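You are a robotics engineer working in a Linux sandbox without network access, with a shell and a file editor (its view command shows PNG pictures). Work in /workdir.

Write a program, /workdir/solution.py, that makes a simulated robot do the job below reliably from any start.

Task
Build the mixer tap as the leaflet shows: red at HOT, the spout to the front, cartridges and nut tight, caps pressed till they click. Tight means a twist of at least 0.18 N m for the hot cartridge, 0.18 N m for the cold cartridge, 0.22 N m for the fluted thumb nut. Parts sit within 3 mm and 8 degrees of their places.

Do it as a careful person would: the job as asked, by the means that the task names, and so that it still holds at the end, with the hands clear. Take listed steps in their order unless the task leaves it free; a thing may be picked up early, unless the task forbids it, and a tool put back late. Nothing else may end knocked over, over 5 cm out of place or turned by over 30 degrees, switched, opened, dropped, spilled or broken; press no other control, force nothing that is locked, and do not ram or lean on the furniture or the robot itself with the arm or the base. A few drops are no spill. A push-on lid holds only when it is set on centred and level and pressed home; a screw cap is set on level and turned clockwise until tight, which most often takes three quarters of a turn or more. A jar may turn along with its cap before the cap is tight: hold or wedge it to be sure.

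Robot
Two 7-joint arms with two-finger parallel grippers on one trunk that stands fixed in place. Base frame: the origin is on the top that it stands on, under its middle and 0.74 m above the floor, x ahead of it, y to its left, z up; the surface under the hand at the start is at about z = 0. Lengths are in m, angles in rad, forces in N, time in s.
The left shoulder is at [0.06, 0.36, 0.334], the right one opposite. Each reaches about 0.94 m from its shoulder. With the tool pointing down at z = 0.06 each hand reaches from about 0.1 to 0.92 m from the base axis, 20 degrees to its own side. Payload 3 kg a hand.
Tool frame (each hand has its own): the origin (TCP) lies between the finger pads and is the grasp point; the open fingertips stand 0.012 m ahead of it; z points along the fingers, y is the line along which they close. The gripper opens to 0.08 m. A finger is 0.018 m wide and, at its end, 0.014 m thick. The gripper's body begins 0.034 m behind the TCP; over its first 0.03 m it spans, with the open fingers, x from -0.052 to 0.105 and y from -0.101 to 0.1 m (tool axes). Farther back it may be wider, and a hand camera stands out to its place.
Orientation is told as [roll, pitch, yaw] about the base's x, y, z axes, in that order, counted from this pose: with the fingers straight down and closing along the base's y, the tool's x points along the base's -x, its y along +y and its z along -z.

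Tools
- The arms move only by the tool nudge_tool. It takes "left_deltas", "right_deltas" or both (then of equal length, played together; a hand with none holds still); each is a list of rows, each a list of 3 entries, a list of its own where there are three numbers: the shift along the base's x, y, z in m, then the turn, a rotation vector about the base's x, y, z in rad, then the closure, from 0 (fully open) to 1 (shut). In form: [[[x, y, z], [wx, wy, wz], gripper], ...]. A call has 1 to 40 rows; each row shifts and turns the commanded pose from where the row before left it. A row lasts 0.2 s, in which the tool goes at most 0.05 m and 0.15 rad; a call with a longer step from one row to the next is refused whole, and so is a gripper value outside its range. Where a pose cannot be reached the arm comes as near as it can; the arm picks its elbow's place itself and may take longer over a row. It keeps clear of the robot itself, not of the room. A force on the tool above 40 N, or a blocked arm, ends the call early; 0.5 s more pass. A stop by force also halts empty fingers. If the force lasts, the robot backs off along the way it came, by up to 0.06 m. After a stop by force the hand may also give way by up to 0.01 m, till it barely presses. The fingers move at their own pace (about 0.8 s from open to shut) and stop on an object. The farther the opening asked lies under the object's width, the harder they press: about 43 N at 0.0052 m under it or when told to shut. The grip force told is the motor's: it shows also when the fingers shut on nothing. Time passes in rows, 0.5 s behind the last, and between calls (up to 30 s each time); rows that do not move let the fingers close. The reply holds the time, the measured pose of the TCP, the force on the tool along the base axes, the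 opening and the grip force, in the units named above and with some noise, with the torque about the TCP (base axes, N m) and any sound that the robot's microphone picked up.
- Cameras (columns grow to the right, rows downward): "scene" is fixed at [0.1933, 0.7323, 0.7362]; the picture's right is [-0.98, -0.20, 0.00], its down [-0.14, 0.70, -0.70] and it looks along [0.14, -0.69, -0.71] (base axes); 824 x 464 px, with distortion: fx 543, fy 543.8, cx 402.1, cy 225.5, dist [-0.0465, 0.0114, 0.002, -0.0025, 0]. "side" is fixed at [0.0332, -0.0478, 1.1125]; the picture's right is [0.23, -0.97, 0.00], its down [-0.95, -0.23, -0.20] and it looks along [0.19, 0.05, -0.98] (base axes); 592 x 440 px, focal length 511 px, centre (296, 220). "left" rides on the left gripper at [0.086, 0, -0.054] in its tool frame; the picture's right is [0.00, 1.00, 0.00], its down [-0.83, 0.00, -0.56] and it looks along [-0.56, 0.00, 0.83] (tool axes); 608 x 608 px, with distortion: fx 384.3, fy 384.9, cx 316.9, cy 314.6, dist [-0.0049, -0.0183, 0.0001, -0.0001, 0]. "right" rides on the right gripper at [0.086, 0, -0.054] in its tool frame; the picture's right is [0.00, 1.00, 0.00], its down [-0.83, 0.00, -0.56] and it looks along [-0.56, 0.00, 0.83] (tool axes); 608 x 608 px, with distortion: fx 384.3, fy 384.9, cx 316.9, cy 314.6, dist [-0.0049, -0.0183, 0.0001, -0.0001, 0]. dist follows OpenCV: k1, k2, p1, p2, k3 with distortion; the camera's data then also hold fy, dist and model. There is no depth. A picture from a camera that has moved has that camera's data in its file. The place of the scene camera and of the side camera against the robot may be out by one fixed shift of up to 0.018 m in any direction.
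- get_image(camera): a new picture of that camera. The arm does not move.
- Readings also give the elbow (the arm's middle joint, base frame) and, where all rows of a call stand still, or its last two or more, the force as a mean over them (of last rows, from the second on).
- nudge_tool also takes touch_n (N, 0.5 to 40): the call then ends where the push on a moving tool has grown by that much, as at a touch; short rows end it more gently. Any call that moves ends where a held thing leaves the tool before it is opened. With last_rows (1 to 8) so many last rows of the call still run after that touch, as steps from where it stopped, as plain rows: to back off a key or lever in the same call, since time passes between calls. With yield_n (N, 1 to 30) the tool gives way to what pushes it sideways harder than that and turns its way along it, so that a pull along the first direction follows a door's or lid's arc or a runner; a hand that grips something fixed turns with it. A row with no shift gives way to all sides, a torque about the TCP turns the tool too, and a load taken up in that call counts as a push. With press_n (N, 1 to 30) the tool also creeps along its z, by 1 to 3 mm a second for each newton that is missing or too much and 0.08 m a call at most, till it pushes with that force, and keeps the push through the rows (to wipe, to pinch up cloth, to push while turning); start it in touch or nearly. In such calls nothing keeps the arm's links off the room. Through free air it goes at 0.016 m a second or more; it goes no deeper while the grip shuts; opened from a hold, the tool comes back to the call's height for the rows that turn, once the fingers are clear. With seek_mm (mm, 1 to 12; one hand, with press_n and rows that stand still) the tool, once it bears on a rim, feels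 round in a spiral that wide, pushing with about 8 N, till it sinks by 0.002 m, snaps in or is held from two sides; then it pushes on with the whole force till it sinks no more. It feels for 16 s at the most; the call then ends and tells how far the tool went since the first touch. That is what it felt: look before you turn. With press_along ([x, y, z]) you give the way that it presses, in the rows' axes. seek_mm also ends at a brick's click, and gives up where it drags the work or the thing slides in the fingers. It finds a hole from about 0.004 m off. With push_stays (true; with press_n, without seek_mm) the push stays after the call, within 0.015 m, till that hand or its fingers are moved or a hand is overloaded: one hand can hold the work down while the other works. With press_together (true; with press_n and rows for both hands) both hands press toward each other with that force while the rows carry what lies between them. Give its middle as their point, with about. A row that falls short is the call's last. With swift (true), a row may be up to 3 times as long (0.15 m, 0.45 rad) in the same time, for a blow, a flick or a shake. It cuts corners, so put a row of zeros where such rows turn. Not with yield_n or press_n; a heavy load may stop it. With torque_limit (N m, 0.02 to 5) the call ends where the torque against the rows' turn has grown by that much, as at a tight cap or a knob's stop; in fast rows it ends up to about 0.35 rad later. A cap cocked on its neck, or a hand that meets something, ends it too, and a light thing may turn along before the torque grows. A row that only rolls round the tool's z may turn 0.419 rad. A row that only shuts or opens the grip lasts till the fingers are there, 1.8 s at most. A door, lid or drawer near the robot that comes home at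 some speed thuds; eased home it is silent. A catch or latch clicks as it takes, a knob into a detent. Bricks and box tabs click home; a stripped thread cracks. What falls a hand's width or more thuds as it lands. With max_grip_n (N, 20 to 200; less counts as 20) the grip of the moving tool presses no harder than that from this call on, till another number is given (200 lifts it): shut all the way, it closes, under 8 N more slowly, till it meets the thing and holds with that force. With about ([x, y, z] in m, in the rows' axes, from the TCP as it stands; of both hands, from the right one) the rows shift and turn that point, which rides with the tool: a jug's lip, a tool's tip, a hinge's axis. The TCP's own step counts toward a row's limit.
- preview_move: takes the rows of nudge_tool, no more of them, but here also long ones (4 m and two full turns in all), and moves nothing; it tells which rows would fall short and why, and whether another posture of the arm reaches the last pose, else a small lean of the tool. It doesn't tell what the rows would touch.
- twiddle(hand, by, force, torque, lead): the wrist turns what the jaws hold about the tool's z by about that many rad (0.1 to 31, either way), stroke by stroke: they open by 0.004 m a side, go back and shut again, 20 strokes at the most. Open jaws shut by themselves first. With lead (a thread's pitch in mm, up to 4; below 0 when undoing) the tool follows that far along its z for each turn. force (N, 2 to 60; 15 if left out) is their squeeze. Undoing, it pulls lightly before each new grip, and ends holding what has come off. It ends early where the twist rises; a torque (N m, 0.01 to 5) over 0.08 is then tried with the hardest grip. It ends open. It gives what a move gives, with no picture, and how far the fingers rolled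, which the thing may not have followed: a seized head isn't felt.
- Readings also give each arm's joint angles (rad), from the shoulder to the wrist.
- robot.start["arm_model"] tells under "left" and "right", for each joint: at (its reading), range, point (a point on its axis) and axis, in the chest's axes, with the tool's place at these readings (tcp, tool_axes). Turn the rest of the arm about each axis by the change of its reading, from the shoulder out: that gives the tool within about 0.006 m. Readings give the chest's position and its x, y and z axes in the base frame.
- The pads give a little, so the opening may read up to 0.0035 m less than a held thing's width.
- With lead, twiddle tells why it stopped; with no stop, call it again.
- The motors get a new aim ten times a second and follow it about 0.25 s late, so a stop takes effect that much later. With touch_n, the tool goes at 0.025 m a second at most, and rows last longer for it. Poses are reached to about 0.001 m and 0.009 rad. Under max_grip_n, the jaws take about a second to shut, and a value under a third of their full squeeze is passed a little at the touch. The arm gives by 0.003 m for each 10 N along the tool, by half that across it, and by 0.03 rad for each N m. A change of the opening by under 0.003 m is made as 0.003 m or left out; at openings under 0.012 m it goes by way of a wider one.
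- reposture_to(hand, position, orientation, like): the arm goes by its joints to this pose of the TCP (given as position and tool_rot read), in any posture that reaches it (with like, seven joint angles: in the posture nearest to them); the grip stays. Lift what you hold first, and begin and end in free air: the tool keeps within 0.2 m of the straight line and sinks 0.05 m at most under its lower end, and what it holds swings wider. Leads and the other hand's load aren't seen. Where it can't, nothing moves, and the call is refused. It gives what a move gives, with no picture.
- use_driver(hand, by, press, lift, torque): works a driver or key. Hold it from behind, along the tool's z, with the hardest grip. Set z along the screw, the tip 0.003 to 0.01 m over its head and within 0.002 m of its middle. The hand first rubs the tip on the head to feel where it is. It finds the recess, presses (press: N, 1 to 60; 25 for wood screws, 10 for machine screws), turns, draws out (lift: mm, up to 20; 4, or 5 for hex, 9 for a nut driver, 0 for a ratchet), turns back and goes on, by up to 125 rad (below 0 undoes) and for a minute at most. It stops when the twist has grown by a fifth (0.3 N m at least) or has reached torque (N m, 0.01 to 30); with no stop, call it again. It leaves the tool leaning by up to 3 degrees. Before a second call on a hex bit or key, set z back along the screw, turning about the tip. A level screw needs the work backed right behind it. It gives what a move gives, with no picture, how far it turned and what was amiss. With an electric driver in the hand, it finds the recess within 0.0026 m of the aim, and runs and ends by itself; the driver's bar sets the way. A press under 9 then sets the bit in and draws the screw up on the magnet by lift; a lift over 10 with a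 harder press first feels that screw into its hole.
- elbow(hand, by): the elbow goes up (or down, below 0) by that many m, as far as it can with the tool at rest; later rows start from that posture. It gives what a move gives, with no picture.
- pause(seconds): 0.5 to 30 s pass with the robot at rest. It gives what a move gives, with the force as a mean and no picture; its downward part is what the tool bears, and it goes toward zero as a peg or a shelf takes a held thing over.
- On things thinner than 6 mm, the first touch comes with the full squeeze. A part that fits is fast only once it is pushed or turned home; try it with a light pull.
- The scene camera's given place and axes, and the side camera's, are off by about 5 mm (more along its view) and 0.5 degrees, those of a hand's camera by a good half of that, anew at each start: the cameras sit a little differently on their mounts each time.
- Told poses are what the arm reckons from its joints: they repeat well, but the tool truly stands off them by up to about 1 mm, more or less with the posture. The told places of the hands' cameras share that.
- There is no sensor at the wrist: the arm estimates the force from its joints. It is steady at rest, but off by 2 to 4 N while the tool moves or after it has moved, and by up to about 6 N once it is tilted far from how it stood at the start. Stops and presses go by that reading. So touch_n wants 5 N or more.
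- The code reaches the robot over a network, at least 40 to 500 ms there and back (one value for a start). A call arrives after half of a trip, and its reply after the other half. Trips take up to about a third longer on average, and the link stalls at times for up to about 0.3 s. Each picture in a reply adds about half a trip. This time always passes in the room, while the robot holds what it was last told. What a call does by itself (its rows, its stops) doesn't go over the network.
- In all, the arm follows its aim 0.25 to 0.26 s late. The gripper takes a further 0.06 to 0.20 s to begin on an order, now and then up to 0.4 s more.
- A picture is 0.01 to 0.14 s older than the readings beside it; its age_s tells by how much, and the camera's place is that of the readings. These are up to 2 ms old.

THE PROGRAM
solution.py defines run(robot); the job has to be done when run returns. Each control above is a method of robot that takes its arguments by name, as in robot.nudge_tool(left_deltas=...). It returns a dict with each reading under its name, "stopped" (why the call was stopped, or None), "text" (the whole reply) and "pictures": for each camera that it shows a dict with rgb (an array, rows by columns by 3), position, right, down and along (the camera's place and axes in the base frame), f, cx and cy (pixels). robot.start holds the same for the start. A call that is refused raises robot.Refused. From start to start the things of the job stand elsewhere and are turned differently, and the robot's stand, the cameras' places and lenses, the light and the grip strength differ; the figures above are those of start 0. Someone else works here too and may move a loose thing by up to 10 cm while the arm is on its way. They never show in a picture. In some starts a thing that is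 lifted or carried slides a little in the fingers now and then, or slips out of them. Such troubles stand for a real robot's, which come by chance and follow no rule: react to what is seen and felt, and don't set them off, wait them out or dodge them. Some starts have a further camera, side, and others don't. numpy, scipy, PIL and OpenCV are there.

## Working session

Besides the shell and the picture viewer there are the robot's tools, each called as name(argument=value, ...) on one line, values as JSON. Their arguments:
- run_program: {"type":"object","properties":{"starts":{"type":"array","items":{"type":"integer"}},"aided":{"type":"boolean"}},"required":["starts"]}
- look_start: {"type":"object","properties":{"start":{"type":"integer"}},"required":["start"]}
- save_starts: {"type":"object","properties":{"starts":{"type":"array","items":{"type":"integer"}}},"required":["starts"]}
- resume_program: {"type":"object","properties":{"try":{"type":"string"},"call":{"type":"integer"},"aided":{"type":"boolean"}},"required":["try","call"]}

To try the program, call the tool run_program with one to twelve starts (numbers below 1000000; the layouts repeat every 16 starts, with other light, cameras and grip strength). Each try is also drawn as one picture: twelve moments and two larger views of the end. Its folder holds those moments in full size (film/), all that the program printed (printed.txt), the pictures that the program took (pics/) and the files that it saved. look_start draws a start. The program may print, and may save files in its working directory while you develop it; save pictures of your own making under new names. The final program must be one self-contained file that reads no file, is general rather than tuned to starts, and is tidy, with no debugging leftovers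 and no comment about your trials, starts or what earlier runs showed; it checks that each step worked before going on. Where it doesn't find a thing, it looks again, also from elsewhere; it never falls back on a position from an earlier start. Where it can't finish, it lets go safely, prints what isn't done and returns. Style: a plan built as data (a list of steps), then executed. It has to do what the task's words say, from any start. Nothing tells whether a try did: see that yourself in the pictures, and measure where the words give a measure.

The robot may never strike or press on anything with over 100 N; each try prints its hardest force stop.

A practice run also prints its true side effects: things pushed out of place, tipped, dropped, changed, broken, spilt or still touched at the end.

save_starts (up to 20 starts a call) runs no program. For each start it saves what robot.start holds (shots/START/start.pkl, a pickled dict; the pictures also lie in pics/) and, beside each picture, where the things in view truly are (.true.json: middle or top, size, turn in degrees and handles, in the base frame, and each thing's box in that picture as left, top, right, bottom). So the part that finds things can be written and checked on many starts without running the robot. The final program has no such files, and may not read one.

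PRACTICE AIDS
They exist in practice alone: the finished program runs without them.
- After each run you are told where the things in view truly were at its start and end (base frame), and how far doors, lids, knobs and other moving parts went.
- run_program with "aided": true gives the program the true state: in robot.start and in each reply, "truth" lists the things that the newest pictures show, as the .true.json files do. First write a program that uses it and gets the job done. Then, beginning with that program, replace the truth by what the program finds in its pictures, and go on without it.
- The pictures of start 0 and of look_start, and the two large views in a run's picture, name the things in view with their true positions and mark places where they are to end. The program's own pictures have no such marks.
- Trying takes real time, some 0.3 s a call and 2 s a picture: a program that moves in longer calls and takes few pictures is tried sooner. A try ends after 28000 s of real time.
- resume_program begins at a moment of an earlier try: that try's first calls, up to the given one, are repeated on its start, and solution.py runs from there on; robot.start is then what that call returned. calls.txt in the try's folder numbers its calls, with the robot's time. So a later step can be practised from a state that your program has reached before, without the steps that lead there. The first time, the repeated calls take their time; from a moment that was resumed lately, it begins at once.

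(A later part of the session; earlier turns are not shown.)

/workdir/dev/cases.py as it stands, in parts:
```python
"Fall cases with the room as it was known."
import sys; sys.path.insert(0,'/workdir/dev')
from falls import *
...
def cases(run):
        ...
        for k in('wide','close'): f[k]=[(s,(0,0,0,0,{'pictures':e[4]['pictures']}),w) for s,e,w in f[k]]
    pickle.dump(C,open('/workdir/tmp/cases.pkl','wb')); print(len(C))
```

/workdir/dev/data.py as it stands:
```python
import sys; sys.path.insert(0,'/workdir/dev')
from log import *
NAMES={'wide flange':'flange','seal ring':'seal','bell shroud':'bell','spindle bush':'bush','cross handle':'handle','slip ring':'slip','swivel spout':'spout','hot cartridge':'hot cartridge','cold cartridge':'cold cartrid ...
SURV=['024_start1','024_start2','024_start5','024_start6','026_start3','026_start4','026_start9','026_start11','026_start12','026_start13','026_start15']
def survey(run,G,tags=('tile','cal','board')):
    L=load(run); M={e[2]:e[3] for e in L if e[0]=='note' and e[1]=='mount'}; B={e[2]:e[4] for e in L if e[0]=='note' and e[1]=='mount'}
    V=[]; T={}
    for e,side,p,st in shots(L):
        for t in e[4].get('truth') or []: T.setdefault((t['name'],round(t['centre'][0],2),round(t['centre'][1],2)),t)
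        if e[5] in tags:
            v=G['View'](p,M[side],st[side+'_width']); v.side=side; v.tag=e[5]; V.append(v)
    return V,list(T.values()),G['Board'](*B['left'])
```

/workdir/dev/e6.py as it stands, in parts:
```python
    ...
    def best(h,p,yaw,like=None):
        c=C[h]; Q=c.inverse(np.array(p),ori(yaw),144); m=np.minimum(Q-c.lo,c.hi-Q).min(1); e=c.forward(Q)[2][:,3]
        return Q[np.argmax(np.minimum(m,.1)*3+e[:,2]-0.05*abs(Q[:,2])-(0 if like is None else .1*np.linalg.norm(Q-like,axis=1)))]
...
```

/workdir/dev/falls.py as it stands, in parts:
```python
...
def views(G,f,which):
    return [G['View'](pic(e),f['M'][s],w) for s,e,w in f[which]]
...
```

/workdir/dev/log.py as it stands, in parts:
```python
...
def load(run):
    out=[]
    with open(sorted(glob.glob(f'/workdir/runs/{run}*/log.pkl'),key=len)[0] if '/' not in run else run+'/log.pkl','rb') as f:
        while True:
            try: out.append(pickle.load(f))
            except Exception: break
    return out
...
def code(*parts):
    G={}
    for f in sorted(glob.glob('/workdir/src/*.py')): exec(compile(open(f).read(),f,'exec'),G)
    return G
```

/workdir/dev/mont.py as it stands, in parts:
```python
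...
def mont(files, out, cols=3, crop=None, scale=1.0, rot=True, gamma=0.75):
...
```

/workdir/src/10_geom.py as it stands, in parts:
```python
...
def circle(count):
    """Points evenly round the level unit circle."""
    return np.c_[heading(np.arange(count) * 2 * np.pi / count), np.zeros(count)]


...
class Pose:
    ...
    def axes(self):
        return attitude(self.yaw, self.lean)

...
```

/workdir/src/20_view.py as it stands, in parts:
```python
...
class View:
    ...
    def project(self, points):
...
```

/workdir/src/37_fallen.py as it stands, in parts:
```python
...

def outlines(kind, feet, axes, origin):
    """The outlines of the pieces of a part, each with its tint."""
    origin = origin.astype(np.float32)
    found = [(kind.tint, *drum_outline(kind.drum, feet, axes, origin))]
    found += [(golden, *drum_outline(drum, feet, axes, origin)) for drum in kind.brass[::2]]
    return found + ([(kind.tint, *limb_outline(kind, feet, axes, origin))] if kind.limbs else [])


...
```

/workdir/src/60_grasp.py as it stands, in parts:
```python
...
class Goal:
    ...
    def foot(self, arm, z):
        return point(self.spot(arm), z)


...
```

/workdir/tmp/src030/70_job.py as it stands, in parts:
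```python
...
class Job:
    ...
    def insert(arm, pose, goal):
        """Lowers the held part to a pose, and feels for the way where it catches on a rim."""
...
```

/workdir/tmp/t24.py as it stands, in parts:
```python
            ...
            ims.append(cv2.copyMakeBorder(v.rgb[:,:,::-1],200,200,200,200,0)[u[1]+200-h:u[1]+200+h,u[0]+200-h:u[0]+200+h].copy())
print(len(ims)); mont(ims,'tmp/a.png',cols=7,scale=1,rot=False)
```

```bash
cd /workdir && export OMP_NUM_THREADS=1 OPENBLAS_NUM_THREADS=1; time python dev/evalfall.py bell,bush,cap,cartridge,handle,slip,seal,spout; cp tmp/evalfall.pkl tmp/evalall.pkl
```

```text
  3  1 bell           z  0 t  0 | rank  0 sc 1.11 wrong 0.00 e 3.8 t  7 | 3 sc 1.03 e 2.4 dt   2  (5+1s)
 26  3 bell           z -8 t 90 | rank -1 top 0.95 MISS (4+0s)
 32  4 bell           z  0 t  0 | rank  0 sc 1.08 wrong 0.00 e 3.8 t  1 | 3 sc 1.06 e 3.8 dt   1  (4+1s)
 46  6 bell           z  0 t  0 | rank  0 sc 0.98 wrong 0.00 e 2.7 t  3 | 3 sc 0.85 e 2.8 dt   5  (5+1s)
 68  7 bell           z 27 t 26 | rank -1 top 1.00 MISS (5+0s)
 73  7 bell           z -8 t 90 | rank  3 sc 0.80 wrong 0.85 e 5.5 t156 | 3 sc 0.78 e 3.4 dt  -4  (5+1s)
 80  8 bell           z  0 t  0 | rank  0 sc 1.08 wrong 0.00 e 1.9 t  3 | 3 sc 1.02 e 3.2 dt   1  (5+1s)
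 86  8 bell           z  0 t  0 | rank  0 sc 1.17 wrong 0.00 e 3.5 t  7 | 3 sc 0.86 e 3.5 dt   5  (5+1s)
108 10 bell           z 24 t  0 | rank -1 top 0.83 MISS (4+0s)
110 10 bell           z -7 t 90 | rank -1 top 0.95 MISS (5+0s)
124 14 bell           z -5 t 90 | rank -1 top 0.91 MISS (4+0s)
  0  1 bush           z  0 t  0 | rank  0 sc 1.31 wrong 0.00 e 2.4 t 14 | 3 sc 1.33 e 0.9 dt   1  (4+1s)
 25  3 bush           z -3 t 90 | rank -1 top 1.11 MISS (4+0s)
 37  4 bush           z 10 t 88 | rank  0 sc 1.10 wrong 0.00 e 2.6 t 97 | 3 sc 1.15 e 0.8 dt   0  (4+1s)
 40  4 bush           z 21 t 90 | rank  0 sc 1.10 wrong 0.00 e 1.5 t 89 | 3 sc 1.00 e 1.0 dt  -3  (4+1s)
 52  6 bush           z  0 t  0 | rank  0 sc 1.31 wrong 0.00 e 2.2 t 10 | 3 sc 1.32 e 0.9 dt   3  (4+1s)
 72  7 bush           z  0 t  0 | rank  0 sc 1.32 wrong 0.00 e 0.8 t  6 | 3 sc 1.32 e 0.5 dt   4  (4+1s)
 83  8 bush           z -3 t 90 | rank  0 sc 1.16 wrong 0.00 e 1.0 t 92 | 3 sc 1.19 e 0.5 dt   0  (4+1s)
 84  8 bush           z -2 t 90 | rank  2 sc 0.94 wrong 1.00 e 2.0 t 35 | 3 sc 1.11 e 1.5 dt  -1  (4+1s)
104 10 bush           z  0 t180 | rank  0 sc 1.31 wrong 0.00 e 1.3 t  4 | 3 sc 1.27 e 0.8 dt  -1  (4+1s)
106 10 bush           z -3 t 90 | rank  1 sc 1.16 wrong 1.21 e 1.4 t 82 | 3 sc 1.09 e 0.9 dt  -3  (4+1s)
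112 14 bush           z  0 t  0 | rank  0 sc 1.30 wrong 0.00 e 2.8 t163 | 3 sc 1.32 e 2.0 dt   2  (4+1s)
113 14 bush           z  0 t 90 | rank  0 sc 1.15 wrong 0.00 e 4.5 t161 | 3 sc 1.11 e 0.8 dt  -2  (4+1s)
 24  3 red cap        z  0 t  0 | rank  0 sc 1.22 wrong 0.00 e 1.6 t  5 | 3 sc 1.26 e 1.2 dt   3  (4+1s)
 41  4 red cap        z -3 t 90 | rank  0 sc 1.10 wrong 0.00 e 2.4 t 90 | 3 sc 1.04 e 1.6 dt   2  (4+1s)
 50  6 red cap        z  0 t  0 | rank  0 sc 1.21 wrong 0.00 e 0.1 t  5 | 3 sc 1.24 e 0.7 dt   3  (4+1s)
 76  7 red cap        z  0 t  0 | rank  0 sc 1.20 wrong 0.00 e 1.5 t  4 | 3 sc 1.22 e 0.9 dt   3  (4+1s)
 94  8 red cap        z -3 t 90 | rank  0 sc 1.09 wrong 0.00 e 0.8 t 96 | 3 sc 1.14 e 0.6 dt  -2  (4+1s)
101 10 red cap        z  0 t  0 | rank  0 sc 1.20 wrong 0.00 e 1.2 t  2 | 3 sc 1.22 e 1.0 dt   0  (4+1s)
116 14 red cap        z  0 t  0 | rank  0 sc 1.22 wrong 0.00 e 1.3 t  4 | 3 sc 1.24 e 1.3 dt   1  (4+1s)
 18  3 hot cartridge  z-12 t111 | rank  0 sc 0.82 wrong 0.00 e 3.5 t108 | 3 sc 0.82 e 2.9 dt   2  (5+1s)
 29  3 cold cartridge z 16 t  0 | rank -1 top 0.68 MISS (5+0s)
 42  4 hot cartridge  z 45 t  0 | rank  0 sc 0.87 wrong 0.00 e 6.8 t  1 | 3 sc 0.77 e 2.7 dt   2  (5+1s)
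 45  4 cold cartridge z-12 t108 | rank  0 sc 0.89 wrong 0.00 e 2.9 t 89 | 3 sc 0.77 e 2.8 dt  -1  (5+1s)
 56  6 cold cartridge z -6 t 90 | rank  0 sc 0.91 wrong 0.00 e 2.2 t 75 | 3 sc 1.02 e 1.8 dt   2  (5+1s)
 75  7 cold cartridge z 45 t  0 | rank -1 top 0.76 MISS (5+0s)
 91  8 hot cartridge  z 16 t  0 | rank  0 sc 0.97 wrong 0.00 e 7.6 t  2 | 3 sc 0.95 e 6.1 dt   0  (6+1s)
 93  8 cold cartridge z -8 t 93 | rank  0 sc 0.98 wrong 0.00 e 1.5 t 86 | 3 sc 0.96 e 1.4 dt   1  (5+1s)
 96 10 cold cartridge z -6 t 90 | rank  0 sc 1.05 wrong 0.00 e 3.3 t 93 | 3 sc 0.93 e 2.9 dt  -0  (5+1s)
103 10 hot cartridge  z -8 t 93 | rank  0 sc 0.84 wrong 0.00 e 3.2 t 92 | 3 sc 0.86 e 3.7 dt   2  (5+1s)
118 14 hot cartridge  z  0 t  0 | rank  0 sc 1.06 wrong 0.00 e 1.5 t  2 | 3 sc 1.05 e 0.8 dt   0  (5+1s)
  2  1 handle         z-11 t 26 | rank  0 sc 1.01 wrong 0.89 e 4.4 t 15 | 3 sc 1.00 e 3.7 dt  -2  (5+1s)
 27  3 handle         z  0 t  0 | rank  0 sc 1.13 wrong 1.05 e 1.5 t  4 | 2 sc 1.05 e 2.2 dt   4  (5+1s)
 30  3 handle         z  0 t  0 | rank  0 sc 1.14 wrong 0.95 e 1.9 t  2 | 3 sc 1.04 e 2.0 dt   3  (5+1s)
 31  4 handle         z  0 t  0 | rank  0 sc 1.08 wrong 1.03 e 1.1 t  7 | 3 sc 1.06 e 1.2 dt   0  (5+1s)
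 51  6 handle         z  0 t  0 | rank  0 sc 1.01 wrong 0.98 e 2.2 t  6 | 3 sc 1.02 e 1.6 dt   3  (5+1s)
 67  7 handle         z  0 t  0 | rank  0 sc 1.06 wrong 0.89 e 1.9 t170 | 3 sc 1.04 e 1.2 dt   2  (5+1s)
 69  7 handle         z 14 t  0 | rank  0 sc 0.98 wrong 0.95 e 3.8 t 19 | 3 sc 1.01 e 0.4 dt   0  (5+1s)
 85  8 handle         z  0 t  0 | rank  0 sc 1.08 wrong 0.00 e 1.9 t172 | 3 sc 1.01 e 1.2 dt   0  (5+1s)
 87  8 handle         z  0 t  0 | rank  0 sc 1.12 wrong 0.00 e 0.6 t175 | 3 sc 1.08 e 2.7 dt 178 BAD (5+1s)
102 10 handle         z  0 t  0 | rank  0 sc 1.07 wrong 0.92 e 3.1 t165 | 3 sc 1.02 e 3.0 dt   2  (5+1s)
105 10 handle         z 50 t  0 | rank -1 top 0.94 MISS (5+0s)
111 14 handle         z  0 t  0 | rank  0 sc 1.02 wrong 0.98 e 1.3 t  8 | 3 sc 1.06 e 1.4 dt   3  (5+1s)
125 14 handle         z  0 t  0 | rank  0 sc 1.05 wrong 0.00 e 1.4 t173 | 3 sc 1.03 e 2.2 dt 176 BAD (5+1s)
 21  3 slip ring      z  0 t180 | rank  0 sc 1.31 wrong 0.00 e 1.1 t177 | 3 sc 1.35 e 1.4 dt  -7  (4+1s)
 33  4 slip ring      z  0 t180 | rank  0 sc 1.32 wrong 0.00 e 1.4 t  3 | 3 sc 1.32 e 1.0 dt  -4  (4+1s)
 44  4 slip ring      z  0 t  0 | rank  0 sc 1.31 wrong 0.00 e 1.3 t  4 | 3 sc 1.33 e 0.9 dt   3  (4+1s)
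 55  6 slip ring      z -3 t146 | rank  0 sc 1.25 wrong 0.00 e 0.7 t 39 | 3 sc 1.29 e 0.6 dt  -1  (5+1s)
 58  6 slip ring      z  0 t180 | rank  0 sc 1.26 wrong 0.00 e 2.4 t  4 | 3 sc 1.33 e 0.4 dt  -4  (4+1s)
 70  7 slip ring      z -3 t 29 | rank  3 sc 1.23 wrong 1.25 e 0.9 t 41 | 3 sc 1.13 e 0.9 dt   5  (4+1s)
 71  7 slip ring      z  0 t  0 | rank  0 sc 1.32 wrong 0.00 e 1.2 t174 | 3 sc 1.35 e 1.4 dt   7  (4+1s)
 81  8 slip ring      z 12 t158 | rank  0 sc 1.25 wrong 0.00 e 1.8 t 25 | 3 sc 1.18 e 0.7 dt   2  (4+1s)
 90  8 slip ring      z  0 t  0 | rank  0 sc 1.30 wrong 0.00 e 0.8 t171 | 3 sc 1.32 e 0.4 dt   1  (4+1s)
 95 10 slip ring      z  0 t  0 | rank  0 sc 1.31 wrong 0.00 e 1.6 t  4 | 3 sc 1.33 e 0.3 dt   5  (4+1s)
 98 10 slip ring      z 16 t  0 | rank  0 sc 1.32 wrong 0.00 e 2.4 t171 | 3 sc 1.35 e 1.3 dt   9 BAD (5+1s)
121 14 slip ring      z  0 t  0 | rank  0 sc 1.32 wrong 0.00 e 0.9 t173 | 3 sc 1.34 e 0.3 dt   7  (4+1s)
122 14 slip ring      z 13 t 27 | rank  0 sc 1.27 wrong 0.00 e 3.2 t 21 | 3 sc 1.30 e 2.3 dt  -5  (5+1s)
 22  3 seal           z  0 t  0 | rank  0 sc 1.17 wrong 1.16 e 1.4 t 14 | 3 sc 1.19 e 0.6 dt   2  (4+1s)
 36  4 seal           z  0 t  0 | rank -1 top 1.16 MISS (5+0s)
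 38  4 seal           z  0 t  0 | rank  0 sc 1.14 wrong 0.00 e 1.4 t 16 | 3 sc 1.12 e 0.6 dt   9 BAD (4+1s)
 54  6 seal           z -4 t 34 | rank -1 top 1.09 MISS (4+0s)
 57  6 seal           z  0 t180 | rank  0 sc 0.97 wrong 0.00 e 1.8 t  5 | 1 sc 0.95 e 1.8 dt  -6  (4+0s)
 65  7 seal           z 14 t 17 | rank  0 sc 1.01 wrong 1.00 e 2.3 t161 | 3 sc 1.08 e 3.0 dt  -3  (4+1s)
 74  7 seal           z  0 t180 | rank  0 sc 1.14 wrong 0.00 e 0.9 t169 | 3 sc 1.17 e 0.7 dt  -0  (4+1s)
 77  8 seal           z 21 t  8 | rank  0 sc 1.21 wrong 0.00 e 3.0 t 18 | 3 sc 1.24 e 0.3 dt   0  (4+1s)
 92  8 seal           z  0 t  0 | rank -1 top 1.12 MISS (4+0s)
100 10 seal           z -5 t 52 | rank -1 top 1.13 MISS (4+0s)
114 14 seal           z 46 t  0 | rank  0 sc 1.18 wrong 0.00 e 1.1 t 11 | 3 sc 1.22 e 0.8 dt   4  (4+1s)
117 14 seal           z  0 t  0 | rank  0 sc 1.10 wrong 0.00 e 2.1 t 12 | 3 sc 1.13 e 0.9 dt   1  (4+1s)
 20  3 spout          z -8 t 90 | rank  3 sc 0.63 wrong 0.72 e20.5 t143 | 3 sc 0.58 e17.0 dt  64 BAD (5+1s)
 43  4 spout          z -1 t 13 | rank  0 sc 1.07 wrong 0.94 e 9.6 t 13 | 3 sc 0.99 e 9.8 dt  -2  (5+1s)
 49  6 spout          z -8 t 90 | rank -1 top 0.75 MISS (5+0s)
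 63  7 spout          z  0 t  0 | rank  0 sc 1.13 wrong 0.78 e 9.4 t  6 | 3 sc 0.97 e 9.1 dt   1  (5+1s)
 82  8 spout          z-13 t 99 | rank  0 sc 0.75 wrong 0.69 e20.6 t 82 | 3 sc 0.70 e 9.2 dt   4  (5+1s)
109 10 spout          z 46 t 13 | rank  0 sc 0.91 wrong 0.76 e 9.3 t  9 | 3 sc 0.71 e 6.8 dt   2  (6+1s)
119 14 spout          z -3 t 79 | rank  0 sc 0.76 wrong 0.76 e13.7 t 90 | 3 sc 0.71 e12.9 dt  10 BAD (5+1s)
real	3m54.966s
user	7m37.041s
sys	0m4.164s
```

```bash
cd /workdir && cat dev/mont.py && cat > dev/visfall.py <<'E'
import sys; sys.path.insert(0,'/workdir/dev')
from cases import *; from mont import mont
G=code(); C=pickle.load(open('/workdir/tmp/cases.pkl','rb')); R=pickle.load(open('/workdir/tmp/'+(sys.argv[3] if len(sys.argv)>3 else 'evalfall')+'.pkl','rb'))
def draw(im,v,kind,foot,axes,col,o,s):
    for _,pts,_ in G['outlines'](kind,foot[None].astype(np.float32),axes[None].astype(np.float32),v.origin):
        for u in v.project(pts[0]): cv2.circle(im,tuple(((u-o+0.5)*s).astype(int).tolist()),1,col,-1)
    a,b=v.project(np.array([foot,foot+axes[:,2]*kind.height*1e-3])); a,b=[tuple(((u-o+0.5)*s).astype(int).tolist()) for u in(a,b)]
    cv2.line(im,a,b,col,1); cv2.circle(im,b,3,col,1)
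def crop(v,c,h,size=200):
    u=v.project(np.array(c,float)).round().astype(int); P=400
    im=cv2.copyMakeBorder(v.rgb[:,:,::-1],P,P,P,P,0)[u[1]+P-h:u[1]+P+h,u[0]+P-h:u[0]+P+h]
    return cv2.resize(im,(size,size),interpolation=cv2.INTER_CUBIC),u-h,size/(2*h)
ims=[]
for i in map(int,sys.argv[1].split(',')):
    f=C[i]; kind=G['KINDS'][f['kind']]; found,best=R[i]; h=int(max(kind.radius*2.2,kind.height*1.1,110*(kind.limbs==1),30*bool(kind.limbs)))+6
    c=f['truth']['centre'] if f['truth'] else found[0][0]
    if sys.argv[2]=='w':
        for v in views(G,f,'wide'):
            im,o,s=crop(v,c,h)
            for p in found[:3]: draw(im,v,kind,p[0],p[1],(0,255,255),o,s)
            cv2.putText(im,f"{i} true",(2,12),0,0.45,(0,255,255),1); ims.append(im)
        v=views(G,f,'wide')[-1]; im,o,s=crop(v,found[0][0],h); draw(im,v,kind,found[0][0],found[0][1],(255,0,255),o,s); cv2.putText(im,f"{i} top",(2,12),0,0.45,(0,255,255),1); ims.append(im)
    else:
        for v in (views(G,f,'close')*3)[:3]:
            im,o,s=crop(v,c,int(h*1.4))
            if best: draw(im,v,kind,best[0],best[1],(255,0,255),o,s)
            cv2.putText(im,f"{i}",(2,12),0,0.45,(0,255,255),1); ims.append(im)
mont(ims,'tmp/a.png',cols=6,scale=1.15,rot=False)
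E
python dev/visfall.py 26,68,73,108,110,124,25,84,106,29,75,105,36,54,92,100 w evalall
```

```text
import sys, cv2, numpy as np
def mont(files, out, cols=3, crop=None, scale=1.0, rot=True, gamma=0.75):
    ims=[]
    for f in files:
        im=cv2.imread(f) if isinstance(f,str) else f
        if crop: im=im[crop[1]:crop[3],crop[0]:crop[2]]
        if rot: im=im[::-1,::-1]
        im=(255*(im/255.)**gamma).astype(np.uint8)
        if scale!=1: im=cv2.resize(im,None,fx=scale,fy=scale,interpolation=cv2.INTER_CUBIC if scale>1 else cv2.INTER_AREA)
        im=np.ascontiguousarray(im)
        if isinstance(f,str): cv2.putText(im,f.split('/')[-1][:-4],(3,14),0,0.5,(0,255,255),1)
        ims.append(im)
    h=max(i.shape[0] for i in ims); w=max(i.shape[1] for i in ims)
    rows=(len(ims)+cols-1)//cols
    M=np.zeros((rows*h,cols*w,3),np.uint8)
    for i,im in enumerate(ims): M[(i//cols)*h:(i//cols)*h+im.shape[0],(i%cols)*w:(i%cols)*w+im.shape[1]]=im
    cv2.imwrite(out,M)
```

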